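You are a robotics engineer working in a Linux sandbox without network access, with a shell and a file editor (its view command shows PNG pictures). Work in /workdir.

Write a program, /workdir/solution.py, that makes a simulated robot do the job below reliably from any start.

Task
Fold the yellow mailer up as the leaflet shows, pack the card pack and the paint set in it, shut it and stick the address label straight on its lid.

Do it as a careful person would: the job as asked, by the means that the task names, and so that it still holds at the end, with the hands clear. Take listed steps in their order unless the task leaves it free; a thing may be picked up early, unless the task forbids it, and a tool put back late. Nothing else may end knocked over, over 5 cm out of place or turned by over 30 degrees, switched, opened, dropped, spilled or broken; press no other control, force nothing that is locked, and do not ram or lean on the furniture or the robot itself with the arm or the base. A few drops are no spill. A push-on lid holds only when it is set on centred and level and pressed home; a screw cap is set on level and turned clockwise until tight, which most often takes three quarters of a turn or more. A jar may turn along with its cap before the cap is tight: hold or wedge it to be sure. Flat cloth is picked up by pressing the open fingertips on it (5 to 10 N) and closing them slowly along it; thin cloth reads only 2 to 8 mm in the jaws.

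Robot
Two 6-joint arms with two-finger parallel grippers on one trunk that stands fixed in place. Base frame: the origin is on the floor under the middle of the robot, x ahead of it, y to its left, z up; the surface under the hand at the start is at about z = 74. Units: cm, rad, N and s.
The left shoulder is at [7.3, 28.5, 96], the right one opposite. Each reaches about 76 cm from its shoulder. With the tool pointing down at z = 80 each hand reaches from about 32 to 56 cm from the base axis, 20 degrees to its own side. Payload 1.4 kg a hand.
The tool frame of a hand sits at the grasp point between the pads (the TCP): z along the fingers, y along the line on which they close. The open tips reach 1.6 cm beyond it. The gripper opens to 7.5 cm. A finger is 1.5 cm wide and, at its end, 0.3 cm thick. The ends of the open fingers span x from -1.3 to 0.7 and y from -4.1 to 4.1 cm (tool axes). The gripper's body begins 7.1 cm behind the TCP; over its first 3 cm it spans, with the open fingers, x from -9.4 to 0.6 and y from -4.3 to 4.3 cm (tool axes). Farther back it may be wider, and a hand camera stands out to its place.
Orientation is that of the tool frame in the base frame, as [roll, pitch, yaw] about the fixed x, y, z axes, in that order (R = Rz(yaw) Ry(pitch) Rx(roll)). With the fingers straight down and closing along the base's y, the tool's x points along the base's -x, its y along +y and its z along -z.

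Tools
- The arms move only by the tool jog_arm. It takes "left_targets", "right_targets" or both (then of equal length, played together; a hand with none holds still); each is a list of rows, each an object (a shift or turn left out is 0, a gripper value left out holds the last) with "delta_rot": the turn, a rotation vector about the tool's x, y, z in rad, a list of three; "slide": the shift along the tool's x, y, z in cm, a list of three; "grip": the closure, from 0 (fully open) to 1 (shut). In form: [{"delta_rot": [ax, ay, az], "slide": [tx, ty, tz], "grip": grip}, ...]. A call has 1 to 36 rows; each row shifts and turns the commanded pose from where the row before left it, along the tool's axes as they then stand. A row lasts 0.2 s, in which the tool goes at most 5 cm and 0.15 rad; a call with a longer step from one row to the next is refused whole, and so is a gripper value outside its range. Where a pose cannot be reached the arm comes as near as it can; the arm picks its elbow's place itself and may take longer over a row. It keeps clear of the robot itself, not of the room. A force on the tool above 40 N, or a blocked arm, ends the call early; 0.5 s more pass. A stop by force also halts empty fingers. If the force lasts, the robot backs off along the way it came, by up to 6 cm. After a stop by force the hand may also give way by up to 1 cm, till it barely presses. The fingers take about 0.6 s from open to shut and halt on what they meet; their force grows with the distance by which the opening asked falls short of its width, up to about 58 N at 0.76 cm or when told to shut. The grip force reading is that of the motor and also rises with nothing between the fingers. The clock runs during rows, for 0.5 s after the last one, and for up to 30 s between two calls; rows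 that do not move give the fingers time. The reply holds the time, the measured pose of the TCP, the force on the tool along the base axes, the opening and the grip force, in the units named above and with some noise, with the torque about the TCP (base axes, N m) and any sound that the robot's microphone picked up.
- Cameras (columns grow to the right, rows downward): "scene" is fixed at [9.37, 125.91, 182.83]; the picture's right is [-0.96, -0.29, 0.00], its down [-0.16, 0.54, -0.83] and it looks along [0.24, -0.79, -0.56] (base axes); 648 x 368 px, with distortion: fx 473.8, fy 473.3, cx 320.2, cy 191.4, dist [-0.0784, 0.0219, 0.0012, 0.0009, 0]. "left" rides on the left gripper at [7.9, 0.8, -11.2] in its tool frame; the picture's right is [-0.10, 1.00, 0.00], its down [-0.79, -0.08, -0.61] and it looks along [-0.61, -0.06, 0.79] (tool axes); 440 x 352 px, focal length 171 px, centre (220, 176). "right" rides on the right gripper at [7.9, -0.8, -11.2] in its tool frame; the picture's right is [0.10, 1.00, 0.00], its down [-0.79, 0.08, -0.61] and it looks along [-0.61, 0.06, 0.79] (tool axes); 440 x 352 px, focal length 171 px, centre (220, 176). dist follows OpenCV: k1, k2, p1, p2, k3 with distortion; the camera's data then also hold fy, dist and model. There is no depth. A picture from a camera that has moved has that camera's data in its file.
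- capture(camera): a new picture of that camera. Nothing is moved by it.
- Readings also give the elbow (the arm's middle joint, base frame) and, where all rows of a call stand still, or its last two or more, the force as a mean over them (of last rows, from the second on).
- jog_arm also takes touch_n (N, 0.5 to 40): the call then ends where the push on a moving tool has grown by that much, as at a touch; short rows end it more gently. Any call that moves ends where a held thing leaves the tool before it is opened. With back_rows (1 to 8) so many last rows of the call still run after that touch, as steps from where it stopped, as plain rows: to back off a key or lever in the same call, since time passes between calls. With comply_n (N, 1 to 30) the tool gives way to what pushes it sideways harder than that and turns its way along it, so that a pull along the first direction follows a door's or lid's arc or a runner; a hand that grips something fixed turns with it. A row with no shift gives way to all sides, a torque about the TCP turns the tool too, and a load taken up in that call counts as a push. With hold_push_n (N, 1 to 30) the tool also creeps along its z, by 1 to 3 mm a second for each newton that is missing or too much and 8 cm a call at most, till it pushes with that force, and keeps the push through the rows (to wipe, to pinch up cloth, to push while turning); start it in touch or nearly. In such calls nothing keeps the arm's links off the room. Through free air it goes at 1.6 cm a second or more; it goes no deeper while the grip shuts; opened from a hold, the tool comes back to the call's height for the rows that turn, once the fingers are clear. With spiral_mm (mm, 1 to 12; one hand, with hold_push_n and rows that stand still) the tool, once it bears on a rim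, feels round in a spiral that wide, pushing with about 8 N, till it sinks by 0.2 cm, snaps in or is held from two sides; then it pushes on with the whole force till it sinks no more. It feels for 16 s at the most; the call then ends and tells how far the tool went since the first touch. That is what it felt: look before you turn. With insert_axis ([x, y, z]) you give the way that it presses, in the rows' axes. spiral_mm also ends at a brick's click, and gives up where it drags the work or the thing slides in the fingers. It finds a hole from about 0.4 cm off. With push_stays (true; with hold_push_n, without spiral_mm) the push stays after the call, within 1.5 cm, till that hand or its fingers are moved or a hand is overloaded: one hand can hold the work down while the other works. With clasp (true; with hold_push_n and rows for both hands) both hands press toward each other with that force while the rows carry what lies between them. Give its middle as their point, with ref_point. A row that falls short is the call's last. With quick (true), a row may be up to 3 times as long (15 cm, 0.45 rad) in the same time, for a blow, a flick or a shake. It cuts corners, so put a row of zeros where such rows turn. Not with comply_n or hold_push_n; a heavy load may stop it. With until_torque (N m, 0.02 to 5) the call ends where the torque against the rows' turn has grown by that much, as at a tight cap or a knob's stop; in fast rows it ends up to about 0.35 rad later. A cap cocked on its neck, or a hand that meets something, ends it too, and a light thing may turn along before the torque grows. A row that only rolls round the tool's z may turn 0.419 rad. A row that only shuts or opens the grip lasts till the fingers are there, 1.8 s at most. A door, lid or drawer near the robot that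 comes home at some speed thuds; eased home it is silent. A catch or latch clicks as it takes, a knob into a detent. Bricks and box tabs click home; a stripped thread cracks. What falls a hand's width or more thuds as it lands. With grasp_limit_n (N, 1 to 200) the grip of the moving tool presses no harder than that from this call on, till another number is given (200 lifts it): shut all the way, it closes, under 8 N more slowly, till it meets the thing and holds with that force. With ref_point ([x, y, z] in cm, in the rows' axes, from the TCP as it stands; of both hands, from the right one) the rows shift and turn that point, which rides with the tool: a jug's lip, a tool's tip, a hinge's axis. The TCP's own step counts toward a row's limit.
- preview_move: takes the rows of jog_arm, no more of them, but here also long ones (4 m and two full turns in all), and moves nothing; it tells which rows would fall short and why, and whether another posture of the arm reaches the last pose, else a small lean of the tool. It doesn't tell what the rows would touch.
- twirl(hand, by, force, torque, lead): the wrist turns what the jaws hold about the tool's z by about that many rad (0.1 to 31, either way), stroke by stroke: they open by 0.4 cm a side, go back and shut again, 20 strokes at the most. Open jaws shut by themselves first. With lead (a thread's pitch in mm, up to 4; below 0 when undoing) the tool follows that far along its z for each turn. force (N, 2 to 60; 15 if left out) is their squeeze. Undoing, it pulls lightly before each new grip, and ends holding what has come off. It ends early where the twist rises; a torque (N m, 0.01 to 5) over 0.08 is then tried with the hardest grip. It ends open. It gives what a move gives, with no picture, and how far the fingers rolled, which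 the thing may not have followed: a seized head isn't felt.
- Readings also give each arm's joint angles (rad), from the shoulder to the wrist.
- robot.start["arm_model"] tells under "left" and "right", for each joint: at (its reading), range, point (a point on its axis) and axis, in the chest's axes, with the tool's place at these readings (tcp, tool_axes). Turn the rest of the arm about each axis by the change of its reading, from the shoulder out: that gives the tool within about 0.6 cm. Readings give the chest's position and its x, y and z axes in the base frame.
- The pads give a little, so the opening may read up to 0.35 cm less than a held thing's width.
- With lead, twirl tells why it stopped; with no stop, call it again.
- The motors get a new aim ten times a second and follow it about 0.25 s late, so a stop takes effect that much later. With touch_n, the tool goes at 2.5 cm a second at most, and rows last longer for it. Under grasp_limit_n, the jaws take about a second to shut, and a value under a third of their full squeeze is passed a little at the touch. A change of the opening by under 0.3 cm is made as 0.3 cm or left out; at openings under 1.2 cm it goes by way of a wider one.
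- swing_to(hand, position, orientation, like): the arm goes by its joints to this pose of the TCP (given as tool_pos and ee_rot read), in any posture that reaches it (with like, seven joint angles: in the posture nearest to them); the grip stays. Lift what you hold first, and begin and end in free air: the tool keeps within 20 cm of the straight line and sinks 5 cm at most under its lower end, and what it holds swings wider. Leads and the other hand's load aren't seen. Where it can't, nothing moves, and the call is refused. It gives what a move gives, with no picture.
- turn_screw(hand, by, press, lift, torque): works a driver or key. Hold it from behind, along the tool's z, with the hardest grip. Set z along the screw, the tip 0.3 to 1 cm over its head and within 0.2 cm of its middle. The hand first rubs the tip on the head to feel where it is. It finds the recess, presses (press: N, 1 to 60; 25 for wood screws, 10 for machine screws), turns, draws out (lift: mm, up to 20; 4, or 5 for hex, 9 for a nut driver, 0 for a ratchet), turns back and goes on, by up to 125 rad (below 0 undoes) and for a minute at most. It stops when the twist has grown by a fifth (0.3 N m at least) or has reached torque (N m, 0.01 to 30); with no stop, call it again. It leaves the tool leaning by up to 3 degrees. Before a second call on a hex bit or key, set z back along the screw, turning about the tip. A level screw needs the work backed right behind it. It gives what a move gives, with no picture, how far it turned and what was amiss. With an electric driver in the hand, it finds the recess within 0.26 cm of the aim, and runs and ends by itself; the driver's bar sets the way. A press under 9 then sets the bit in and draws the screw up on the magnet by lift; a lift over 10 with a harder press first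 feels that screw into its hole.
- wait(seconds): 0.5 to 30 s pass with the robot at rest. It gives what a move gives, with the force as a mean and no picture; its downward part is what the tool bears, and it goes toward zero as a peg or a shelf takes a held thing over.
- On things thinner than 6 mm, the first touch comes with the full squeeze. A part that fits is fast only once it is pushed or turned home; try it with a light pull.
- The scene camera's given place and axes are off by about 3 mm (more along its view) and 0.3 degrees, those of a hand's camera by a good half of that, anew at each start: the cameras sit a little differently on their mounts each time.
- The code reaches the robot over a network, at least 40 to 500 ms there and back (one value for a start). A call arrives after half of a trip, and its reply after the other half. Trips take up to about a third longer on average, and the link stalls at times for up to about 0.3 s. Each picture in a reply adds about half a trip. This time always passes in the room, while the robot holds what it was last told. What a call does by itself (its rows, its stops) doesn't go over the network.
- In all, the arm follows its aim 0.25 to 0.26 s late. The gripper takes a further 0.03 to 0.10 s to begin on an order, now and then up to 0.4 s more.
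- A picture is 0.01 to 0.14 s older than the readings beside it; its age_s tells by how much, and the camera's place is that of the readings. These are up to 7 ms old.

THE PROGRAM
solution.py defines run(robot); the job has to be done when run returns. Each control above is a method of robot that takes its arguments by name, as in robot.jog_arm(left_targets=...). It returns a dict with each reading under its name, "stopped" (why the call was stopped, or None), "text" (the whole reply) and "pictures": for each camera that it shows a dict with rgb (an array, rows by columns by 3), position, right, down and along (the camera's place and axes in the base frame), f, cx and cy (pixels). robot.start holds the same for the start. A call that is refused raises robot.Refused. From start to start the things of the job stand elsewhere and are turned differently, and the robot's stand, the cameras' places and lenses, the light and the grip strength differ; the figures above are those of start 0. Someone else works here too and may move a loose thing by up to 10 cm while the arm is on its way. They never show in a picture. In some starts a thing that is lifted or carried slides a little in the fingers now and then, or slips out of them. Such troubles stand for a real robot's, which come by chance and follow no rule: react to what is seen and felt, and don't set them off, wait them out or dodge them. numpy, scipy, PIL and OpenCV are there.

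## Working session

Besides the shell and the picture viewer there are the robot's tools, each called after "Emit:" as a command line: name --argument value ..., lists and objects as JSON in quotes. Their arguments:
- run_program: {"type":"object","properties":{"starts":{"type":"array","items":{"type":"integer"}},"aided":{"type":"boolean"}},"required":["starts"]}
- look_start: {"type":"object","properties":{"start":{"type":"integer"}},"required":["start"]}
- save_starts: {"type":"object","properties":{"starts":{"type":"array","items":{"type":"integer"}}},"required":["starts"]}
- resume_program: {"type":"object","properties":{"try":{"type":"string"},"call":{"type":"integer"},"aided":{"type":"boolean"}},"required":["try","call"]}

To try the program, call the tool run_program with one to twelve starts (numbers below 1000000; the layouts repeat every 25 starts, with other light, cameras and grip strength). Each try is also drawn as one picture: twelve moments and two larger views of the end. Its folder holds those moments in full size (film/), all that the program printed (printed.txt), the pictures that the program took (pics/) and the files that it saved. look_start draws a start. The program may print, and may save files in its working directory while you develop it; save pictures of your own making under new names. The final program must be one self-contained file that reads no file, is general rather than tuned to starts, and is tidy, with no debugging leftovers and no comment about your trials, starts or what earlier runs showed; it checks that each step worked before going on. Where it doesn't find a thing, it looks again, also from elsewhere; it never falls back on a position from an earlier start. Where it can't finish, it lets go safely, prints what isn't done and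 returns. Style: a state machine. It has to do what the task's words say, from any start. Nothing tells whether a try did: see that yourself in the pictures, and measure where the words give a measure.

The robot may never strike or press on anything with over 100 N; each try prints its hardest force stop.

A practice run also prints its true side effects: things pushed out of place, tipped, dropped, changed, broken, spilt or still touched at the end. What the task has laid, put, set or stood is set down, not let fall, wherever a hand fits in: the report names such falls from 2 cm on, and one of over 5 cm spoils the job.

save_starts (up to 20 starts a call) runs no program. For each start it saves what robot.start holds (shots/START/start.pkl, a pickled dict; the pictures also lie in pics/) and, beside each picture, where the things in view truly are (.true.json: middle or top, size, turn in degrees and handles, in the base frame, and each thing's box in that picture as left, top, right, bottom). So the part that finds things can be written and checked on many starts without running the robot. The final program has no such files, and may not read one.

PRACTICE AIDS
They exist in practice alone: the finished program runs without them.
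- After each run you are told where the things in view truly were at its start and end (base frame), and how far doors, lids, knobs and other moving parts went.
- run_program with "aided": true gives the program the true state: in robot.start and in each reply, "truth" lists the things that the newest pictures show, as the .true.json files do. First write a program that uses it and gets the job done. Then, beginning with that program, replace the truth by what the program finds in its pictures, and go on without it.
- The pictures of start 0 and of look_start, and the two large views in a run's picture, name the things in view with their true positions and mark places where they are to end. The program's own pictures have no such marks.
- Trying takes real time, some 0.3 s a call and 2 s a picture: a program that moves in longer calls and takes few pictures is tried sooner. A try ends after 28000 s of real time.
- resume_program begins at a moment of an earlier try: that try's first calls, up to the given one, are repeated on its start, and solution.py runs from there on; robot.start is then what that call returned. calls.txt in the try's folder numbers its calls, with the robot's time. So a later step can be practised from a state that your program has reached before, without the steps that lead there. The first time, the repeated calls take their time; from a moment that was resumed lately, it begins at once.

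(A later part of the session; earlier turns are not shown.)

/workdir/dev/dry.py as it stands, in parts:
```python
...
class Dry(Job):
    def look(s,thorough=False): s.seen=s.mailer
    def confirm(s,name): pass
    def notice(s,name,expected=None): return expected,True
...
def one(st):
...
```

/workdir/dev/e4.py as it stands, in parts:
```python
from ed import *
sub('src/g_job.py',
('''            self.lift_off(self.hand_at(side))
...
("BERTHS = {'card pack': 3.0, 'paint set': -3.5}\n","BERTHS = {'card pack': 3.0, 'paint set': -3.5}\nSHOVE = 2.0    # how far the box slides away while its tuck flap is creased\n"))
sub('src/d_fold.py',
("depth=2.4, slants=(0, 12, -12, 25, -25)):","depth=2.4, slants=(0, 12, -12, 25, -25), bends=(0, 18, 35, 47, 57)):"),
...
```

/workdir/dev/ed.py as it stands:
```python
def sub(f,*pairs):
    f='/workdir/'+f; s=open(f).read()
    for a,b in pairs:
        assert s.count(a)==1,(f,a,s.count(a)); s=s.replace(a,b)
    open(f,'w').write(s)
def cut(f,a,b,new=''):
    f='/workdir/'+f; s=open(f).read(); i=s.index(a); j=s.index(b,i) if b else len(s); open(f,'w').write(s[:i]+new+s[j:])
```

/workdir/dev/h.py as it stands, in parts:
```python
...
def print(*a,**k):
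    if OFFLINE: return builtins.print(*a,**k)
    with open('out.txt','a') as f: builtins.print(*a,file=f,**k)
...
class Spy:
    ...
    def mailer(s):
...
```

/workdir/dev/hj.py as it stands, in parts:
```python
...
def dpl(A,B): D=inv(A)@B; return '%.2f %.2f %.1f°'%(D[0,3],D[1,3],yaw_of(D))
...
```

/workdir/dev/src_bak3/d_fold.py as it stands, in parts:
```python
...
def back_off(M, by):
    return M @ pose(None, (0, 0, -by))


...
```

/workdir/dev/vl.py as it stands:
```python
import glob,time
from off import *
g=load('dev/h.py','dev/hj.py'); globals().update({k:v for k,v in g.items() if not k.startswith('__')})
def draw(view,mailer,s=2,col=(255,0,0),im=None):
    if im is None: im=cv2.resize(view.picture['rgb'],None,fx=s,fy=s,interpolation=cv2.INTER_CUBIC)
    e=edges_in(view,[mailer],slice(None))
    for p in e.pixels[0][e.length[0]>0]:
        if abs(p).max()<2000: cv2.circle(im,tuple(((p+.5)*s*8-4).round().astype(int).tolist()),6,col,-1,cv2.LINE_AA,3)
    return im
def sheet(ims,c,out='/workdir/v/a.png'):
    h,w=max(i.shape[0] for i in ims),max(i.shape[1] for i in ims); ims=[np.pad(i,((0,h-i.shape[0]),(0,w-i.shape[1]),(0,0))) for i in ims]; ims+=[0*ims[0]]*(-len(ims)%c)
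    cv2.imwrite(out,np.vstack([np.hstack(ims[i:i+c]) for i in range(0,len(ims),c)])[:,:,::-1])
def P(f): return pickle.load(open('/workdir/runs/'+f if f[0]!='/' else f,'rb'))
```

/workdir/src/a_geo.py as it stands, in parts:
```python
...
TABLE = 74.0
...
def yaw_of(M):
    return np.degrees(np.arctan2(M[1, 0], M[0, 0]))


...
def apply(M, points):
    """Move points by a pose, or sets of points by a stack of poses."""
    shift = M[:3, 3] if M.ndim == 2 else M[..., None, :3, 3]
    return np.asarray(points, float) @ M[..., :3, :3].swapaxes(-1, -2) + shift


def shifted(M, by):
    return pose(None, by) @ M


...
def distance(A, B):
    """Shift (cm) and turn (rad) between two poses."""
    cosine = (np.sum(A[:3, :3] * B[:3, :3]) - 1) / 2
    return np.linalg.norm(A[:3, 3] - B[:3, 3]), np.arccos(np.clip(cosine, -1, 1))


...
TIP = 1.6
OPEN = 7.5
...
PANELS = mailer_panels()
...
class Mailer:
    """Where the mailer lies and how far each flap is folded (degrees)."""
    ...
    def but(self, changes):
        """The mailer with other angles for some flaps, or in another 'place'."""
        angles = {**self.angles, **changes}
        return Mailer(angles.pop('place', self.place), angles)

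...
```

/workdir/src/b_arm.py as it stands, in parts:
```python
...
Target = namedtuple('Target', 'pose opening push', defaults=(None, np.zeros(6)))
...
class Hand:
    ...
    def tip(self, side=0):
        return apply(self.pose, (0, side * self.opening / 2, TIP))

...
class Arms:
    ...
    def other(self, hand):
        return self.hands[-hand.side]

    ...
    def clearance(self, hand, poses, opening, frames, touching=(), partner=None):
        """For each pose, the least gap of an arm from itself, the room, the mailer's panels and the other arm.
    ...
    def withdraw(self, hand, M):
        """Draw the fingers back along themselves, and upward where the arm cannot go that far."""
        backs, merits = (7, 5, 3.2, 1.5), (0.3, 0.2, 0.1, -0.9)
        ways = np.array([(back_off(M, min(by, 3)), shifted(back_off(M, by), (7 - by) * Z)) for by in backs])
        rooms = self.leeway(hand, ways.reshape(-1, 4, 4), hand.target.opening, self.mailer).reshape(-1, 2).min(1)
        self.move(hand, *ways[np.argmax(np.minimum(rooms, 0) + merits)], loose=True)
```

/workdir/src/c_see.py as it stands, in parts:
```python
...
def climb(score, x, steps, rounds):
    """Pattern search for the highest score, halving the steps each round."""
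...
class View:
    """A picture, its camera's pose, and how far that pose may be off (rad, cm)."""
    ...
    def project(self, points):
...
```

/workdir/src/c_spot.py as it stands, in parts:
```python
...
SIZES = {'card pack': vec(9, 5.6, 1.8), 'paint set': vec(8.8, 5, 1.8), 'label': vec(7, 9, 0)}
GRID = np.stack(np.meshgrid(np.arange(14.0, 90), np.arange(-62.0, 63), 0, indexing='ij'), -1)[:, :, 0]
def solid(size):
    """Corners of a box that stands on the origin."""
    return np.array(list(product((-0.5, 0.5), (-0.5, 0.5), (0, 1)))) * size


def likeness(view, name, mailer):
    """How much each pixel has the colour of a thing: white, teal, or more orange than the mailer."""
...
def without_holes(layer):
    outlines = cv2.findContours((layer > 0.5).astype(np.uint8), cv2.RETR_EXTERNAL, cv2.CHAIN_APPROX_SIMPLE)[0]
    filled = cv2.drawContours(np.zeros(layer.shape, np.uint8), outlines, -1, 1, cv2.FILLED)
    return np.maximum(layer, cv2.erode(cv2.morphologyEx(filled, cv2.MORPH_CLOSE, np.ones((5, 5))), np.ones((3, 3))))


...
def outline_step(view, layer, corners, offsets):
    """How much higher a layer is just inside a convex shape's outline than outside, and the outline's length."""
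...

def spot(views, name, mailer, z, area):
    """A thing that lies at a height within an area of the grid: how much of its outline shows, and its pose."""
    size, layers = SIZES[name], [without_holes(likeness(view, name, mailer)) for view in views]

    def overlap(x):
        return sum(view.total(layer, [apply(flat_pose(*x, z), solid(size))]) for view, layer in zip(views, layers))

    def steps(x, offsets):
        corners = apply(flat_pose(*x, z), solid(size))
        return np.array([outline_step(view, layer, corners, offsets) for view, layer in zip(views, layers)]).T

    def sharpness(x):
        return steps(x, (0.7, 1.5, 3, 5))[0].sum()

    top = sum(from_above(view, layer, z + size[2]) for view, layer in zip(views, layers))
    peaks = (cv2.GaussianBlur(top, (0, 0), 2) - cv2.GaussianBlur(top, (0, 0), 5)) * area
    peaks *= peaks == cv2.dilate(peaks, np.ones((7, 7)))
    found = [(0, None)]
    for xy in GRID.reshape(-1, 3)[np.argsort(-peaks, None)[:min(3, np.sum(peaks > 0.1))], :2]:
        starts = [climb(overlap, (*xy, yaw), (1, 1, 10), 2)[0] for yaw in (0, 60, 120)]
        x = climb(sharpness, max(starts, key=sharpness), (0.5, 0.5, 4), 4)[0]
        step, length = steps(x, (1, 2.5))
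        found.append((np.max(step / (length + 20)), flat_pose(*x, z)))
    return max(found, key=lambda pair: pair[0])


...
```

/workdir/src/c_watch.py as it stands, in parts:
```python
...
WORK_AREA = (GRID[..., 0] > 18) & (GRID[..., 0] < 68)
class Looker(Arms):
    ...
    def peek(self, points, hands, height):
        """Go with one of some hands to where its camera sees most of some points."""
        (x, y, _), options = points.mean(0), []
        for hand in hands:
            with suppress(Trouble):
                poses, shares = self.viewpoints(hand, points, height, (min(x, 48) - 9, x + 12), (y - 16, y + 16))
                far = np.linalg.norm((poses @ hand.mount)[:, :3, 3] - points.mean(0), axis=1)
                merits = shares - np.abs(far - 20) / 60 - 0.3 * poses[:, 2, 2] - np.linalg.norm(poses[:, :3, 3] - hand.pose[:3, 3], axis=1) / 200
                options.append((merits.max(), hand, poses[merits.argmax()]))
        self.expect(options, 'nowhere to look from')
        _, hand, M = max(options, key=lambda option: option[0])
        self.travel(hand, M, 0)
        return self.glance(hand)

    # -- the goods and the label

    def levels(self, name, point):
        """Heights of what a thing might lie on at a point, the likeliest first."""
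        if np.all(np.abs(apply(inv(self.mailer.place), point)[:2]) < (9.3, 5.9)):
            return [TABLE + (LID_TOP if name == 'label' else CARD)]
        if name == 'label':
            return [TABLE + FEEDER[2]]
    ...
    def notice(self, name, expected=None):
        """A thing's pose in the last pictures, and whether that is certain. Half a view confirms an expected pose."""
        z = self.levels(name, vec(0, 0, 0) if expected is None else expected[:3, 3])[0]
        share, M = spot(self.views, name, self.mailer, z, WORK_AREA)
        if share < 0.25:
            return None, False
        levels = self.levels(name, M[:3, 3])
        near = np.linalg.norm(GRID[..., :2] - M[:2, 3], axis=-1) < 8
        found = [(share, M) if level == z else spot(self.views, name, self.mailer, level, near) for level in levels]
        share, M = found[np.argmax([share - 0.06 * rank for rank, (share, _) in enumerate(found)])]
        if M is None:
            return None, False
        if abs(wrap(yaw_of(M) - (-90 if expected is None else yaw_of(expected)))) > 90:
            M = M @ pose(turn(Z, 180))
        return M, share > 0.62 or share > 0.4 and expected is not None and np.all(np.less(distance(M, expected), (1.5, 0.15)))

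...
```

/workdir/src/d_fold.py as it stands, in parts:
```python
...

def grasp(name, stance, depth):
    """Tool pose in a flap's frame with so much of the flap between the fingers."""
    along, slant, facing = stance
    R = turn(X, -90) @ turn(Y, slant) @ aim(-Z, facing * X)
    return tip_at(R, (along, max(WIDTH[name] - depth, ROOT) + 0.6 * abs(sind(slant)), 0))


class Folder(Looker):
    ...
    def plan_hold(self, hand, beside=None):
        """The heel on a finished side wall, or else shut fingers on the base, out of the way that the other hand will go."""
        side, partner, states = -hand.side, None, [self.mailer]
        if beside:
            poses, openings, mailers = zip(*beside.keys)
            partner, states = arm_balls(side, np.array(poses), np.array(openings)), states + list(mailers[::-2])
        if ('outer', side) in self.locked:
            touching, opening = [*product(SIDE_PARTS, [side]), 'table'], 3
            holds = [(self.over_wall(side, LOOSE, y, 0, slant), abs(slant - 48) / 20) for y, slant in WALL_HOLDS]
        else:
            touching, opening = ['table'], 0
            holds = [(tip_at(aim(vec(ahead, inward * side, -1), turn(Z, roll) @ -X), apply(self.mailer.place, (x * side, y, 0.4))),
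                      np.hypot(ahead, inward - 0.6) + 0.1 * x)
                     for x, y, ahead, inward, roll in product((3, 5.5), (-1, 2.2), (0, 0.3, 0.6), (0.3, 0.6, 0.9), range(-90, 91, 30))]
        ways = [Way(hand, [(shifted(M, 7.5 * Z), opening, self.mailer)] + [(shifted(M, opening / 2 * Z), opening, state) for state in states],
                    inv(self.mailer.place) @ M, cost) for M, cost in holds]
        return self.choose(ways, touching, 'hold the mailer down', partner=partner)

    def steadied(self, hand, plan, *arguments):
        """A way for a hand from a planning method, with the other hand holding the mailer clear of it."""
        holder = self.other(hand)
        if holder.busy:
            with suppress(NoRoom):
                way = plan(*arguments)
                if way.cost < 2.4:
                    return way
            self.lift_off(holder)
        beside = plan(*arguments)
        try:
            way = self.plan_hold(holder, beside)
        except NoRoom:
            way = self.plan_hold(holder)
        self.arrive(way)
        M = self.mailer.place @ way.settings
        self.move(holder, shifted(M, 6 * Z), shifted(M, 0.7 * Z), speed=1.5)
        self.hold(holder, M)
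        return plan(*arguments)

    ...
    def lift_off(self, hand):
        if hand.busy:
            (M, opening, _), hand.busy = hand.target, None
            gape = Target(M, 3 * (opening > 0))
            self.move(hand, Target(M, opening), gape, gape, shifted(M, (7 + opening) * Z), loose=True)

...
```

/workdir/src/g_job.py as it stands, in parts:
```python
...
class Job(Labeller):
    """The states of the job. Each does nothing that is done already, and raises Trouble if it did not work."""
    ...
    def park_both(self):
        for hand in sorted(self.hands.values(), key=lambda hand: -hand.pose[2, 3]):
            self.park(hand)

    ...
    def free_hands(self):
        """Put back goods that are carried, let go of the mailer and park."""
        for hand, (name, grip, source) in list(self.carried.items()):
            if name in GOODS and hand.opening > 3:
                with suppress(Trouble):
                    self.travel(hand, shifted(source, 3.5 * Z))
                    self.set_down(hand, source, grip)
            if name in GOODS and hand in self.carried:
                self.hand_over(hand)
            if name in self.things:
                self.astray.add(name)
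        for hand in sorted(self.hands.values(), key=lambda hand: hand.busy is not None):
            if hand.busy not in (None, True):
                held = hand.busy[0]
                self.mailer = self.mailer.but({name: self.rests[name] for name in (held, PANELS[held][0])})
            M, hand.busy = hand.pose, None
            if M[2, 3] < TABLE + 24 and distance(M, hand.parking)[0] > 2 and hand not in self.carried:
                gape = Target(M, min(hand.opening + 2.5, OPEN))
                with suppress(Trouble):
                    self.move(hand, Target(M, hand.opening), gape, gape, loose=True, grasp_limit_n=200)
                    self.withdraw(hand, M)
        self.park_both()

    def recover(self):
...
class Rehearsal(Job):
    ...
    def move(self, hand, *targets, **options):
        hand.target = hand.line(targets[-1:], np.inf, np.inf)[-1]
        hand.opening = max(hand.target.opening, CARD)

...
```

```bash
cd /workdir/dev; ./dall
```

```text
0 [roll the first side wall over: the card does not g]    [39 -11 -75 fr, 39 -11 -95 fr Ri Rbe Lbe] |  cpu 31 sim 927
2 [roll the first side wall over: the card does not g]    [38 -8 -75 fr, 39 -5 -90 fr Ri Rbe Lbe, 39 -5 -90 fr Ri Rbe Lbe, 39 -5 -90 fr Ri Rbe Lbe] | undone roll the first side wall over cpu 14 sim 75
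4 [roll the second side wall over: the card does not ]    [39 0 -80*, 39 0 -90 fr Li Rbe Lbe, 41 0 -90 fr Li Rbe Lbe] | undone roll the second side wall over cpu 18 sim 728
6 [roll the first side wall over: the card does not g]    [37 -8 -85 fr] |  cpu 20 sim 850
8 [roll the second side wall over: the card does not ]    [41 3 -90*, 39 0 -90 fr Li Rbe Lbe] |  cpu 26 sim 937
10    [40 -12 -75 fr, 39 -5 -100*] |  cpu 27 sim 791
12 [roll the second side wall over: the card does not ]    [43 -1 -35 fr, 39 3 -115 fr, 41 2 -90*, 39 1 -90 fr Li Rbe Lbe] |  cpu 27 sim 984
14    [39 -10 -85 fr] |  cpu 19 sim 780
16 [roll the first side wall over: the card does not g]    [39 -14 -85 fr, 39 -7 -90*] |  cpu 25 sim 877
18    [36 -12 -90 Li] |  cpu 27 sim 763
20 [roll the first side wall over: the card does not g]    [41 -7 -75 fr, 39 -7 -90*, 39 -4 -90 fr Ri Rbe Lbe, 39 -4 -90 fr Ri Rbe Lbe] | undone roll the first side wall over cpu 23 sim 771
22 [roll the first side wall over: the card does not g]    [41 -9 -80 fr, 41 -1 -90 fr Ri Rbe Lbe, 41 -1 -90 fr Ri Rbe Lbe, 41 -1 -90 fr Ri Rbe Lbe] | undone roll the first side wall over cpu 13 sim 7
24 [roll the first side wall over: the card does not g]    [39 1 -80*, 39 0 -90 fr Li Rbe Lbe] |  cpu 33 sim 946
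1    [] |  cpu 19 sim 756
3 [roll the first side wall over: the card does not g]    [37 -5 -110 Rbe, 39 -3 -90*, 39 -3 -90*, 39 -3 -90*] | undone roll the first side wall over cpu 13 sim 748
5 [roll the first side wall over: the card does not g]    [39 -12 -80 fr, 39 -7 -95 fr Ri Rbe Lbe, 39 -7 -95 fr Ri Rbe Lbe, 39 -7 -95 fr Ri Rbe Lbe] | undone roll the first side wall over cpu 12 sim 7
7 [roll the first side wall over: the card does not g]    [41 -9 -90*, 39 -8 -90 fr Ri Rbe Lbe, 39 -8 -90 fr Ri Rbe Lbe] | undone roll the first side wall over cpu 15 sim 742
9 [roll the second side wall over: the card does not ]    [41 0 -90*, 39 0 -90 fr Li Rbe Lbe] |  cpu 25 sim 929
11 [roll the first side wall over: the card does not g]    [38 -7 -80 fr, 39 -6 -90 fr Ri Rbe Lbe, 39 -6 -90 fr Ri Rbe Lbe, 39 -6 -90 fr Ri Rbe Lbe] | undone roll the first side wall over cpu 13 sim 7
13 [roll the first side wall over: the card does not g] [roll the second side wall over: the card does not ]    [36 -11 -80 fr, 40 -7 -90 fr Ri Rbe Lbe, 40 -1 -90 fr Li Rbe Lbe, 40 -1 -90 fr Li Rbe Lb
15 [roll the first side wall over: the card does not g] [roll the second side wall over: the card does not ]    [35 0 -80*, 39 0 -90 fr Li Rbe Lbe, 39 0 -90 fr Ri Rbe Lbe, 39 0 -90 fr Ri Rbe Lbe] | un
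17 [roll the first side wall over: the card does not g]    [39 6 -100 fr, 39 3 -90 fr Li Rbe Lbe, 39 3 -90 fr Li Rbe Lbe, 39 3 -90 fr Li Rbe Lbe] | undone roll the first side wall over cpu 12 sim 770
19    [40 1 -90 Ri, 39 0 -90*] |  cpu 33 sim 780
21 [roll the first side wall over: the card does not g]    [37 7 -90 fr, 39 2 -90 fr Li Rbe Lbe, 39 2 -90 fr Li Rbe Lbe, 39 2 -90 fr Li Rbe Lbe] | undone roll the first side wall over cpu 17 sim 784
23 [roll the first side wall over: the card does not g]    [35 -7 -75 Rbe, 39 -11 -75 Ri Rbe, 38 -6 -90 fr Ri Rbe Lbe, 38 -6 -90 fr Ri Rbe Lbe, 38 -6 -90 fr Ri Rbe Lbe] | undone roll the first side wa
```

```bash
cd /workdir/dev; cat > x2.py <<'E'
import dry,sys
from dry import *
_e=Job.expect
def ex(s,c,msg):
    if 'give way' in msg:
        h=[h for h in s.hands.values()]; print('  ',[(np.linalg.norm(apply(x.target.pose,TIP*Z)-x.tip()).round(1),x.target.push[:3].round(1)) for x in h]); return
    _e(s,c,msg)
Dry.expect=ex; one(2)
E
python3 x2.py 2>&1 | head -24 | cut -c1-160; grep -n "class Fake" -A22 off.py | cut -c1-220
```

```text
start 2 48.1 -11.2 -112 [29.0, 81.0]
   [(np.float64(0.3), array([0., 0., 0.])), (np.float64(6.3), array([ 0.3,  0.1, -9. ]))]
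   [(np.float64(0.5), array([-0.1,  0. ,  0.5])), (np.float64(6.3), array([ 0.3,  0.1, -9. ]))]
   [(np.float64(0.9), array([-0.8,  0.6,  0.1])), (np.float64(6.3), array([ 0.3,  0.1, -9. ]))]
   [(np.float64(1.4), array([0.1, 0.1, 1.7])), (np.float64(6.3), array([ 0.3,  0.1, -9. ]))]
   [(np.float64(2.0), array([-1.6,  1.5, -0.2])), (np.float64(6.3), array([ 0.3,  0.1, -9. ]))]
   [(np.float64(2.3), array([ 0.4, -0.1,  2. ])), (np.float64(6.3), array([ 0.3,  0.1, -9. ]))]
   [(np.float64(3.2), array([-2.1,  1.9, -1.1])), (np.float64(6.3), array([ 0.3,  0.1, -9. ]))]
   [(np.float64(3.4), array([ 1.4, -1.7,  2. ])), (np.float64(6.3), array([ 0.3,  0.1, -9. ]))]
   [(np.float64(4.8), array([-1.9,  2.5, -2.4])), (np.float64(6.3), array([ 0.3,  0.1, -9. ]))]
   [(np.float64(4.8), array([ 2.8, -3. ,  2. ])), (np.float64(6.3), array([ 0.3,  0.1, -9. ]))]
   [(np.float64(6.5), array([  0.,   0., -14.])), (np.float64(0.2), array([0., 0., 0.]))]
   [(np.float64(6.5), array([  0.,   0., -14.])), (np.float64(0.6), array([-0.2, -0.1, -0.4]))]
   [(np.float64(6.5), array([  0.,   0., -14.])), (np.float64(0.6), array([ 0.5, -0.1,  0.7]))]
   [(np.float64(6.5), array([  0.,   0., -14.])), (np.float64(0.6), array([-0.4, -0.2, -0.1]))]
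   [(np.float64(6.5), array([  0.,   0., -14.])), (np.float64(0.9), array([ 0.5, -0.3,  0.8]))]
   [(np.float64(6.5), array([  0.,   0., -14.])), (np.float64(0.6), array([-0.8, -0.3, -0.5]))]
   [(np.float64(6.5), array([  0.,   0., -14.])), (np.float64(0.5), array([ 0.3, -0.2, -0.1]))]
   [(np.float64(6.5), array([  0.,   0., -14.])), (np.float64(0.6), array([-0.4,  0.1, -0.6]))]
   [(np.float64(6.5), array([  0.,   0., -14.])), (np.float64(0.7), array([ 0.6,  0.2, -0.2]))]
   [(np.float64(6.5), array([  0.,   0., -14.])), (np.float64(1.1), array([-0.3,  0.1, -1.3]))]
   [(np.float64(0.4), array([0., 0., 0.])), (np.float64(0.3), array([0., 0., 0.]))]
   [(np.float64(0.4), array([0., 0., 0.])), (np.float64(0.1), array([ 0. , -0. , -0.6]))]
   [(np.float64(0.4), array([0., 0., 0.])), (np.float64(0.4), array([ 0.3,  0. , -0.7]))]
8:class Fake:
9-    Refused=Refused
10-    def __init__(s,g,st=1):
11-        s.g=g; s.start={k:v for k,v in pickle.load(open(f'/workdir/shots/{st}/start.pkl','rb')).items()}; s.r=dict(s.start); s.r['stopped']=None; s.r['text']=''; s.r.pop('truth',None); [d.update({h+k:[0,0,0] for h in(
12-    def jog_arm(s,**k):
13-        g=s.g; Ro=g['Rotation']; r=s.r=dict(s.r); n=0
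14-        for h in('left','right'):
15-            M=g['pose'](Ro.from_euler('xyz',r[h+'_ee_rot']).as_matrix(),r[h+'_tool_pos'])
16-            for row in k.get(h+'_targets',[]):
17-                M=M@g['twist'](row.get('delta_rot',[0]*3)+row.get('slide',[0]*3)); s.m=getattr(s,"thing",None) or .3; r[h+'_opening']=max(s.m,7.5*(1-row['grip'])); n=max(n,len(k[h+'_targets']))
18-            r[h+'_ee_rot']=Ro.from_matrix(M[:3,:3]).as_euler('xyz'); r[h+'_tool_pos']=M[:3,3]
19-        r['time']+=.2*n+.8; return r
20-    def wait(s,seconds): s.r['time']+=seconds; return s.r
21-def truth(s):
22-    T={}
23-    for c in ['scene','left','right']:
24-        for t in json.load(open(f'/workdir/shots/{s}/pics/000_{c}.true.json'))['things']: T[t['name']]=t
25-    return T
```

```bash
cd /workdir/dev; sed -i "s/^    def confirm(s,name): pass/    def confirm(s,name): pass\n    def expect(s,c,m): Job.expect(s,c or 'give way' in m,m)/" dry.py; ./dall
```

```text
0    [39 -11 -75 fr, 39 -6 -85*] |  cpu 29 sim 797
2    [38 -8 -75 fr] |  cpu 24 sim 769
4    [39 0 -80*, 39 3 -100*] |  cpu 37 sim 826
6    [37 -8 -85 fr] |  cpu 23 sim 780
8    [41 3 -90*] |  cpu 23 sim 811
10    [40 -12 -75 fr, 39 -5 -100*] |  cpu 27 sim 791
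12    [43 -1 -35 fr, 39 3 -115 fr, 41 2 -90*] |  cpu 24 sim 856
14    [39 -10 -85 fr] |  cpu 19 sim 780
16    [39 -14 -85 fr, 39 -7 -90*] |  cpu 24 sim 805
18    [36 -12 -90 Li] |  cpu 24 sim 763
20    [41 -7 -75 fr, 39 -7 -90*] |  cpu 27 sim 799
22    [41 -9 -80 fr] |  cpu 14 sim 783
24    [39 1 -80*] |  cpu 28 sim 781
1    [] |  cpu 20 sim 756
3    [37 -5 -110 Rbe, 41 0 -90*, 39 0 -100*] |  cpu 37 sim 813
5    [39 -12 -80 fr] |  cpu 21 sim 761
7    [41 -9 -90*] |  cpu 26 sim 774
9    [41 0 -90*] |  cpu 26 sim 787
11    [38 -7 -80 fr] |  cpu 17 sim 788
13    [36 -11 -80 fr, 39 -4 -90*] |  cpu 29 sim 820
15    [35 0 -80*, 39 0 -100*] |  cpu 33 sim 805
17    [39 6 -100 fr] |  cpu 18 sim 781
19    [40 1 -90 Ri, 39 0 -90*] |  cpu 32 sim 780
21    [37 7 -90 fr] |  cpu 20 sim 801
23    [35 -7 -75 Rbe, 39 -11 -75 Ri Rbe] |  cpu 23 sim 773
```

```bash
cd /workdir/dev; python3 dry.py -v 1 7 2>&1 | grep -E "^== (fold the second|raise the second|roll the second|fold the right|fold the left)|hold the mailer|best|sweep|start|EFF" | sed -n '1,200p' | awk '/fold the second ears|start/{p=1} /start/{print; p=0} p' | cut -c1-150 | head -64
```

```text
start 1 36.7 1.4 -88 [23.0, 71.0]
== fold the second ears in cpu 15 t 417 36.7 1.4 -88 fr=90 ba=90 Rfe=90 Rbe=90 Ro=90 Rr=90 Ri=90 Lfe=-8 Lbe=70 Li=74
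 > sweep a flap round left ((0.2/-0.4, 0, -90), (1.6, 4), 148) cost 2.3 k3 fr/finger5:1.4 feeder/cam:4.9
 > sweep a flap round left ((0.4/-0.4, 0, -90), (0, 4), 152) cost 2.7 k3 Lfe/finger0:1.1 feeder/cam:4.3
 > sweep a flap round left ((0.4/-0.4, 0, -90), (0, 4), 152) cost 2.7 k3 Lfe/finger0:1.1 feeder/cam:4.3
 > hold the mailer down right xy 8.8 0.8 yaw -90 tilt 48 cost 0.7 k1 fr/finger7:2.4 other:2.9
 > sweep a flap round left ((0.4/-0.4, 0, -90), (0, 4), 152) cost 2.7 k3 Lfe/finger0:1.1 feeder/cam:4.3
== raise the second side wall cpu 16 t 449 36.7 1.4 -88 fr=90 ba=90 Rfe=90 Rbe=90 Ro=90 Rr=90 Ri=90 Lfe=87 Lbe=87 Li=74
== roll the second side wall over cpu 17 t 471 36.7 1.4 -88 fr=90 ba=90 Rfe=90 Rbe=90 Ro=90 Rr=90 Ri=90 Lfe=87 Lbe=87 Lo=49 Li=7
 EFFORTS 37 1 -88: 0.4
 EFFORTS 37 1 -88: 3.6
== fold the right wing cpu 18 t 558 36.7 1.4 -88 fr=90 ba=90 Rfe=90 Rbe=90 Ro=90 Rr=90 Ri=90 Lfe=90 Lbe=90 Lo=90 Lr=90 Li=90
 > sweep a flap round right ((0.6/0.0, 0, -60), (1, 4), 156) cost 2.2 k1 tu/body:1.7 trunk/link8:6.5
  best [-1.7 -2.  -2.  -2.  -2. ] left xy -8.8 0.3 yaw -90 tilt 55 other:-2.0 fr/finger7:1.8
 > hold the mailer down left xy -8.8 0.8 yaw -90 tilt 48 cost 0.7 k1 fr/finger7:2.4 trunk/cam:4.1
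 > sweep a flap round right ((0.6/0.4, 0, -30), (1, 4), 156) cost 2.4 k5 li/finger9:1.3 other:1.7
== fold the left wing cpu 19 t 583 36.7 1.4 -88 fr=90 ba=90 Rfe=90 Rbe=90 Rw=93 Ro=90 Rr=90 Ri=90 Lfe=90 Lbe=90 Lo=90 Lr=90 Li=90
 > sweep a flap round left ((0.6/0.0, 0, 60), (-1, 4), 156) cost 2.3 k5 li/finger1:1.7 trunk/link8:6.5
  best [-1.  -1.7 -1.7 -1.7 -1.7] right xy 8.8 0.3 yaw -90 tilt 55 other:-1.7 Rw/finger9:1.0
 > hold the mailer down right xy 8.8 -0.4 yaw -90 tilt 48 cost 2.4 k0 Rw/finger1:0.4 trunk/cam:3.5
 > sweep a flap round left ((0.4/-0.2, 0, 60), (-1, 4), 156) cost 2.4 k5 li/finger1:1.3 other:1.3
start 7 40.0 -17.0 -70 [29.0, 77.0]
== fold the second ears in cpu 21 t 431 41.0 -9.0 -90 fr=90 ba=90 Rfe=-8 Rbe=74 Ri=74 Lfe=90 Lbe=90 Lo=90 Lr=90 Li=90
 > sweep a flap round right ((0.4/0.2, 0, 30), (-1.6, 4), 148) cost 2.1 k5 fr/finger4:1.4 other:1.9
 > sweep a flap round right ((0.4/0.4, 0, 90), (0, 4), 152) cost 2.7 k3 Rfe/finger2:1.1 other:4.5
 > sweep a flap round right ((0.4/0.2, 0, -90), (0, 4), 152) cost 2.5 k3 Rfe/finger1:1.3 j6:5.4
 > hold the mailer down left xy -8.8 -0.4 yaw -90 tilt 48 cost 1.3 k1 fr/finger7:1.5 other:1.5
 > sweep a flap round right ((0.4/0.2, 0, -90), (0, 4), 152) cost 2.5 k5 other:1.3 ba/finger0:1.8
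== raise the second side wall cpu 22 t 463 41.0 -9.0 -90 fr=90 ba=90 Rfe=87 Rbe=87 Ri=74 Lfe=90 Lbe=90 Lo=90 Lr=90 Li=90
== roll the second side wall over cpu 22 t 485 41.0 -9.0 -90 fr=90 ba=90 Rfe=87 Rbe=87 Ro=49 Ri=7 Lfe=90 Lbe=90 Lo=90 Lr=90 Li=90
 EFFORTS 41 -9 -90: 0.4
 EFFORTS 41 -9 -90: 3.2
== fold the right wing cpu 23 t 580 41.0 -9.0 -90 fr=90 ba=90 Rfe=90 Rbe=90 Ro=90 Rr=90 Ri=90 Lfe=90 Lbe=90 Lo=90 Lr=90 Li=90
 > sweep a flap round right ((0.6/0.0, 0, -60), (1, 4), 156) cost 2.2 k5 li/finger1:1.7 trunk/link8:6.5
  best [-1.4 -1.9 -1.9 -1.9 -1.9] left xy -8.8 0.3 yaw -90 tilt 55 other:-1.9 fr/finger7:1.8
 > hold the mailer down left xy -8.8 0.8 yaw -90 tilt 48 cost 0.7 k1 fr/finger7:2.4 table/cam:4.2
 > sweep a flap round right ((0.2/0.4, 0, -90), (1, 4), 156) cost 2.3 k5 li/finger0:1.4 j6:5.5
== fold the left wing cpu 24 t 607 41.0 -9.0 -90 fr=90 ba=90 Rfe=90 Rbe=90 Rw=93 Ro=90 Rr=90 Ri=90 Lfe=90 Lbe=90 Lo=90 Lr=90 Li=90
 > sweep a flap round left ((0.6/0.0, 0, 60), (-1, 4), 156) cost 2.2 k5 li/finger1:1.7 j6:4.3
  best [-1.4 -1.4 -1.4 -1.4 -1.4] right xy 8.8 0.3 yaw -90 tilt 55 other:-1.4 Rw/finger9:1.0
 > hold the mailer down right xy 8.8 -0.4 yaw -90 tilt 48 cost 2.4 k0 Rw/finger1:0.4 trunk/link8:6.5
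 > sweep a flap round left ((0.4/-0.2, 0, 60), (-1, 4), 156) cost 2.4 k5 li/finger1:1.3 other:1.5
```

```bash
cd /workdir/dev; cat > e1.py <<'E'
from ed import *
sub('src/d_fold.py',
("""        holder = self.other(hand)
        if holder.busy:
            with suppress(NoRoom):
                way = plan(*arguments)
                if way.cost < 2.4:
                    return way
            self.lift_off(holder)
        beside = plan(*arguments)
""","""        holder = self.other(hand)
        holding, holder.busy = holder.busy, None
        try:
            beside = plan(*arguments)
        finally:
            holder.busy = holding
        if holding:
            with suppress(NoRoom):
                way = plan(*arguments)
                if way.cost < beside.cost + 0.4:
                    return way
            self.lift_off(holder)
"""),
("[(shifted(M, 7.5 * Z), opening, self.mailer)] + [(shifted(M, opening / 2 * Z), opening, state) for state in states]",
 "[(hover(M), opening, self.mailer)] + [(shifted(M, opening / 3 * Z), opening, state) for state in states]"),
("self.move(holder, shifted(M, 6 * Z), shifted(M, 0.7 * Z), speed=1.5)","self.move(holder, hover(M, 4.5), hover(M, 0.7), shifted(M, 0.7 * Z), speed=1.5)"),
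("self.move(hand, Target(M, opening), gape, gape, shifted(M, (7 + opening) * Z), loose=True)","self.move(hand, Target(M, opening), gape, gape, hover(M, 0.7), hover(M), loose=True)"),
("def grasp(name, stance, depth):",'''def hover(M, height=5.5):
    """A pose drawn back a little along the fingers, and raised."""
    return shifted(back_off(M, 3), height * Z)


def grasp(name, stance, depth):'''))
E
python3 e1.py; cd ..; W=150 dev/part 075_start86 "CK.*make room to fold the second" | head -14;  W=150 dev/part 075_start82 "CK.*make room to fold the second" | head -14; grep -B6 "card pack is not where" runs/075_start*/out.txt | cut -c13-170 | grep -vE "^.*#[0-9]+ [0-9]+s [lr]"
```

```text
== CK 569 make room to fold the second side t=831 Ri=62 Rbe=64 Rfe=-11 fr=84 Lfe=90 ba=90 Lo=90 Lr=78 Lbe=90 Li=102
#570 r [11.9 0.1 8.3] F1,0,-1 o5.51 
#571 r [11.9 0.1 8.4] F-0,1,-0 o5.51 a pose was out of reach
#572 l [-8.7 -1 1.6] F-2,-1,3 o3.33 
#573 l [-8.8 -6.2 6.3] F1,2,-2 o3.33 b -0.1 -1.0 -0.1 3° 
#574 r [21.9 1.4 19.5] F-1,-2,-2 o0.00 fr=88 b -0.1 -1.0 -0.1 3° 
#575 l [-33.7 -19.4 19.2] F0,-1,-2 o0.00 b -2.4 -1.6 -0.1 -4° 
 EFFORTS 37 -9 -110: x2 | 39 0 -90: 6.3 | 39 -3 -90: 6.3 | 40 3 -90: 6.3 | 41 0 -90: 6.3 | 39 0 -100: 8.9
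 SLIDE 37.5 -8.5 -110 > 40.0 3.0 -90 3
 > pinch a flap right ((-4.5, 0, -1), 2.4, 90, (, , )) cost 0.5 k6 Rfe/finger4:3.7 trunk/link8:6.5
#576 r [4.5 -6 9.8] F2,-1,1 o4.62 b -2.4 -1.6 -0.1 -4° 
 LOOK #578 fit 0.33 off -0.03 0.11 0.2° | Rfe=-11 Rbe=64 Ri=62 | ERR  
Could not make room to fold the second side: the mailer has moved.
== CK 668 make room to fold the second side t=1137 Lfe=90 Lr=80 Li=100 Lo=90 Rfe=-11 fr=88 Lbe=90 Ri=67 ba=90 Rbe=72
#669 r [11.4 -2.7 6 ] F0,-2,-1 o5.50 
#670 r [11.2 -2.9 6.9] F-1,1,-0 o5.50 a pose was out of reach
#671 l [-8.8 -1.2 1.3] F-2,-1,2 o3.39 Lr=79 ba=90 b 0.0 -0.5 0.0 1° 
#672 l [-8.9 -6.4 5.8] F2,2,-1 o3.39 b -0.3 -1.6 -0.1 5° 
#673 r [22 -3.2 19.4] F0,-1,-1 o0.00 b -0.3 -1.6 -0.1 5° 
#674 l [-36.3 -14.8 19.2] F1,1,-1 o0.00 b -5.6 -2.6 -0.1 -9° 
 EFFORTS 38 -9 -102: 13.8 | 39 -4 -90: 6.4 | 39 -4 -100: 6.2 | 39 -7 -90: 4.6 | 41 -5 -90: 4.2
 SLIDE 38.4 -8.8 -102 > 41.0 -5.0 -90 1
 > pinch a flap right ((-4.5, 0, -1), 2.4, 90, ()) cost 0.5 k4 Rfe/finger4:3.7 trunk/link8:6.5
#675 r [4.4 -6.2 9.7] F3,-2,-1 o4.62 b -5.6 -2.6 -0.1 -9° 
 LOOK #677 fit 0.39 off 0.09 0.13 -0.0° | Rfe=-11 Rbe=72 Ri=67 | ERR  
Could not make room to fold the second side: the mailer has moved.
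rt72/out.txt- NOTICE #555 card pack True true 41.8 -44.3 -84 z75.1 off -0.01 -0.04 0.0° dz0.0 in box frame 41.86 1.90 5.6°
rt72/out.txt- > take the card pack right (xy -1.1 0.1 yaw -176 tilt 34, xy -1.1 0.1 yaw -176 tilt 34) cost 1.8 k3 Ri/finger7:1.6 table/cam:5.5
rt72/out.txt- LOOK #558 915s cpu0.1 fit 0.37 off -0.26 -0.05 1.1° |  | ERR  
rt72/out.txt- NOTICE #558 card pack False true 41.8 -44.3 -84 z75.1 off -2.59 0.00 -0.5° dz0.0 in box frame 41.86 1.85 5.6°
rt72/out.txt:Could not pack the card pack: the card pack is not where it was.

rt82/out.txt- NOTICE #795 card pack True true 37.8 -45.8 -112 z75.1 off 0.21 0.14 0.2° dz0.0 in box frame 41.57 -7.59 -30.4°
rt82/out.txt- > take the card pack right (xy -1.1 0.1 yaw -176 tilt 34, xy -1.1 0.1 yaw -176 tilt 34) cost 1.8 k3 Rr/finger7:1.6 table/cam:5.5
rt82/out.txt- LOOK #798 1359s cpu0.1 fit 0.53 off -0.69 -0.10 0.9° |  | ERR  
rt82/out.txt- NOTICE #798 card pack False true 37.8 -45.8 -112 z75.1 off 8.74 31.25 -64.8° dz0.0 in box frame 41.57 -7.57 -30.3°
rt82/out.txt:Could not pack the card pack: the card pack is not where it was.
```

```bash
cd /workdir/dev; cat > x1.py <<'E'
from vl import *
import glob
ims=[]
for f in ['075_start72/thing_0558_c.pkl','075_start82/thing_0798_c.pkl']+[sorted(glob.glob('/workdir/runs/075_start72/thing_*_c.pkl'))[-3]]:
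    d=P(f); v=View(d['pics'][-1],d['cams'][-1]); im=v.picture['rgb'].copy()
    px=v.project(apply(d['true'],solid(SIZES['card pack'])))
    for p in px: cv2.circle(im,tuple(np.clip(p,-999,999).astype(int).tolist()),3,(255,0,0),1)
    L=without_holes(likeness(v,'card pack',Mailer(*d['mailer'])))
    ims+=[im,np.dstack([L*255]*3).astype(np.uint8)]
sheet(ims[::2]+ims[1::2],3)
E
python3 x1.py
```

```text
(no output)
```

View /workdir/v/a.png

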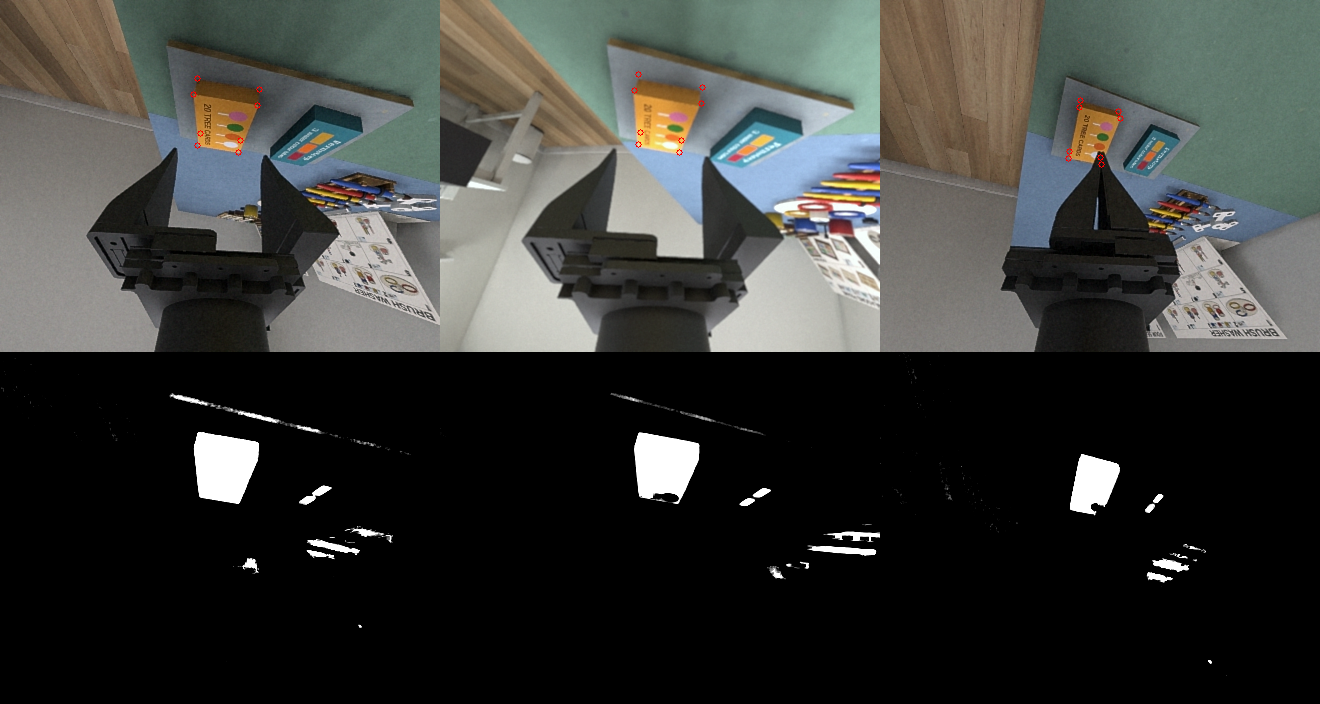

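```bash
cd /workdir/dev; cat > e1.py <<'E'
from ed import *
sub('src/c_spot.py',
("def spot(views, name, mailer, z, area):","def spot(views, name, mailer, z, area, hint=None):"),
("""    found = [(0, None)]
    for xy in GRID.reshape(-1, 3)[np.argsort(-peaks, None)[:min(3, np.sum(peaks > 0.1))], :2]:
        starts = [climb(overlap, (*xy, yaw), (1, 1, 10), 2)[0] for yaw in (0, 60, 120)]
        x = climb(sharpness, max(starts, key=sharpness), (0.5, 0.5, 4), 4)[0]
""","""    found, starts = [(0, None)], [] if hint is None else [(*hint[:2, 3], yaw_of(hint))]
    for xy in GRID.reshape(-1, 3)[np.argsort(-peaks, None)[:min(3, np.sum(peaks > 0.1))], :2]:
        starts.append(max((climb(overlap, (*xy, yaw), (1, 1, 10), 2)[0] for yaw in (0, 60, 120)), key=sharpness))
    for start in starts:
        x = climb(sharpness, start, (0.5, 0.5, 4), 4)[0]
"""))
sub('src/c_watch.py',
("spot(self.views, name, self.mailer, z, WORK_AREA)","spot(self.views, name, self.mailer, z, WORK_AREA, expected)"),
("spot(self.views, name, self.mailer, level, near)","spot(self.views, name, self.mailer, level, near, M)"))
sub('src/d_fold.py',
("gape = Target(M, 3 * (opening > 0))","gape = Target(M, 3 * (hand.opening > 0.5))"))
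sub('src/g_job.py',
("""            if hand.busy not in (None, True):
                held = hand.busy[0]
                self.mailer = self.mailer.but({name: self.rests[name] for name in (held, PANELS[held][0])})
            M, hand.busy = hand.pose, None
            if M[2, 3] < TABLE + 24 and distance(M, hand.parking)[0] > 2 and hand not in self.carried:
                gape = Target(M, min(hand.opening + 2.5, OPEN))
                with suppress(Trouble):
                    self.move(hand, Target(M, hand.opening), gape, gape, loose=True, grasp_limit_n=200)
                    self.withdraw(hand, M)
        self.park_both()
""","""            with suppress(Trouble):
                if hand.busy is True:
                    self.lift_off(hand)
                elif hand not in self.carried:
                    self.back_out(hand)
        self.park_both()

    def back_out(self, hand):
        \"\"\"Open a hand that may have a flap between its fingers, and draw it back.\"\"\"
        M, (held, *_), hand.busy = hand.pose, hand.busy or [None], None
        if held:
            self.mailer = self.mailer.but({name: self.rests[name] for name in (held, PANELS[held][0])})
        if held or self.clearance(hand, M[None], hand.opening, self.mailer.frames) < 3:
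            gape = Target(M, min(hand.opening + 2.5, OPEN))
            self.move(hand, Target(M, hand.opening), gape, gape, loose=True, grasp_limit_n=200)
            self.withdraw(hand, M)
"""))
E
python3 e1.py; cat > x1.py <<'E'
from vl import *
import glob
bad=0;n=0
for f in sorted(glob.glob('/workdir/runs/075_start*/thing_*.pkl')):
    d=P(f)
    if d['expected'] is None or len(d['pics'])>2: continue
    V=[View(p,c) for p,c in zip(d['pics'],d['cams'])]; m=Mailer(*d['mailer']); z=d['true'][2,3]
    r=[spot(V,d['name'],m,z,WORK_AREA,h) for h in (None,d['expected'])]
    e=[99 if M is None else distance(M,d['true'])[0] for s,M in r]; n+=1
    if max(e)>1 or abs(r[0][0]-r[1][0])>.1: print(f[18:],['%.2f %.1f'%(s,x) for (s,M),x in zip(r,e)])
print(n)
E
python3 x1.py | tail -32
```

```text
start73/thing_0535_c.pkl ['0.16 25.7', '0.16 25.7']
start73/thing_0558_p.pkl ['0.37 1.8', '0.48 0.9']
start74/thing_0512_c.pkl ['0.24 28.7', '0.24 28.7']
start74/thing_0536_p.pkl ['0.26 1.2', '0.41 0.1']
start75/thing_0523_c.pkl ['0.11 50.9', '0.11 50.9']
start75/thing_0547_p.pkl ['0.00 99.0', '0.01 1.1']
start76/thing_0515_c.pkl ['0.35 35.0', '0.35 35.0']
start76/thing_0537_p.pkl ['0.00 99.0', '0.00 99.0']
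start77/thing_0588_c.pkl ['0.23 29.4', '0.23 29.4']
start77/thing_0609_p.pkl ['0.00 6.4', '0.05 0.6']
start78/thing_0543_c.pkl ['0.31 26.8', '0.31 26.8']
start78/thing_0564_p.pkl ['0.38 1.1', '0.38 1.1']
start78/thing_0586_p.pkl ['0.36 3.2', '0.36 3.2']
start79/thing_0578_c.pkl ['0.28 19.6', '0.28 19.6']
start82/thing_0263_c.pkl ['0.38 1.6', '0.42 0.2']
start82/thing_0336_c.pkl ['0.29 1.6', '0.32 0.3']
start82/thing_0447_l.pkl ['0.33 46.8', '0.33 46.8']
start82/thing_0450_l.pkl ['0.33 46.8', '0.33 46.8']
start82/thing_0453_l.pkl ['0.38 53.2', '0.38 53.2']
start82/thing_0455_l.pkl ['0.37 42.5', '0.37 42.5']
start82/thing_0458_l.pkl ['0.35 42.4', '0.35 42.4']
start82/thing_0461_l.pkl ['0.27 23.1', '0.27 23.1']
start82/thing_0464_l.pkl ['0.24 26.0', '0.24 26.0']
start82/thing_0682_c.pkl ['0.36 1.5', '0.42 0.3']
start82/thing_0684_l.pkl ['0.49 1.8', '0.49 1.8']
start82/thing_0792_c.pkl ['0.17 33.4', '0.17 33.4']
start82/thing_0798_c.pkl ['0.45 32.5', '0.45 32.5']
start82/thing_0804_c.pkl ['0.31 3.0', '0.40 0.3']
start82/thing_0806_c.pkl ['0.43 0.8', '0.56 0.1']
start83/thing_0537_c.pkl ['0.43 35.1', '0.43 35.1']
start86/thing_0674_c.pkl ['0.29 35.0', '0.29 35.0']
111
```

```bash
cd /workdir/dev; cat > x1.py <<'E'
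from vl import *
import glob
for f in ['075_start72/thing_0558_c.pkl','075_start82/thing_0798_c.pkl','075_start82/thing_0806_c.pkl']:
    d=P(f); V=[View(p,c) for p,c in zip(d['pics'],d['cams'])]; m=Mailer(*d['mailer']); z=d['true'][2,3]
    print(len(V),dpl(d['true'],d['expected']),z,d['expected'][2,3],V[-1].camera[:3,3])
    for dz in (0,.3,.6,-.3):
        s,M=spot(V[-1:],d['name'],m,z+dz,WORK_AREA*0,d['expected']); print(' ',dz,'%.2f'%s,dpl(d['true'],M),outline_step(V[-1],V[-1].card,apply(M,solid(SIZES[d['name']])),(1,))[1])
E
python3 x1.py | tail -32; grep -h "NOTICE" ../runs/075_start*/out.txt | grep -E "card|paint" | awk '{print $NF, $0}' | grep True | sed -E 's/.*off ([-0-9.]+) ([-0-9.]+) .*dz([-0-9.]+).*/\1 \2 \3/' | python3 -c "
import sys,numpy as np
a=np.abs(np.loadtxt(sys.stdin)); print(len(a),np.percentile(a,[50,90,100],axis=0))"
```

```text
2 -0.01 -0.04 0.0° 75.1 75.1 [ 40.12 -28.11  87.74]
  0 0.90 -0.01 0.02 0.5° 238.35347
  0.3 0.75 -0.26 -0.01 0.0° 242.3843
  0.6 0.54 -0.56 0.15 1.0° 247.26872
  -0.3 0.84 0.31 -0.01 0.5° 233.55489
2 0.21 0.14 0.2° 75.1 75.1 [ 43.71 -31.13  87.61]
  0 0.77 0.44 -0.11 0.2° 239.40569
  0.3 0.62 0.16 -0.08 0.2° 243.89319
  0.6 0.46 -0.09 -0.12 0.7° 248.20294
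  -0.3 0.34 -0.37 -0.09 0.2° 255.26955
2 0.21 0.14 0.2° 75.1 75.1 [ 30.37 -45.85 100.33]
  0 0.59 0.00 -0.01 0.2° 230.31122
  0.3 0.45 -0.05 -0.23 0.7° 233.96738
  0.6 0.48 -0.07 -0.18 -1.3° 235.73425
  -0.3 0.62 0.04 0.07 0.2° 227.73164
105 [[0.14  0.13  0.   ]
 [0.382 0.382 1.1  ]
 [0.8   1.36  1.2  ]]
```

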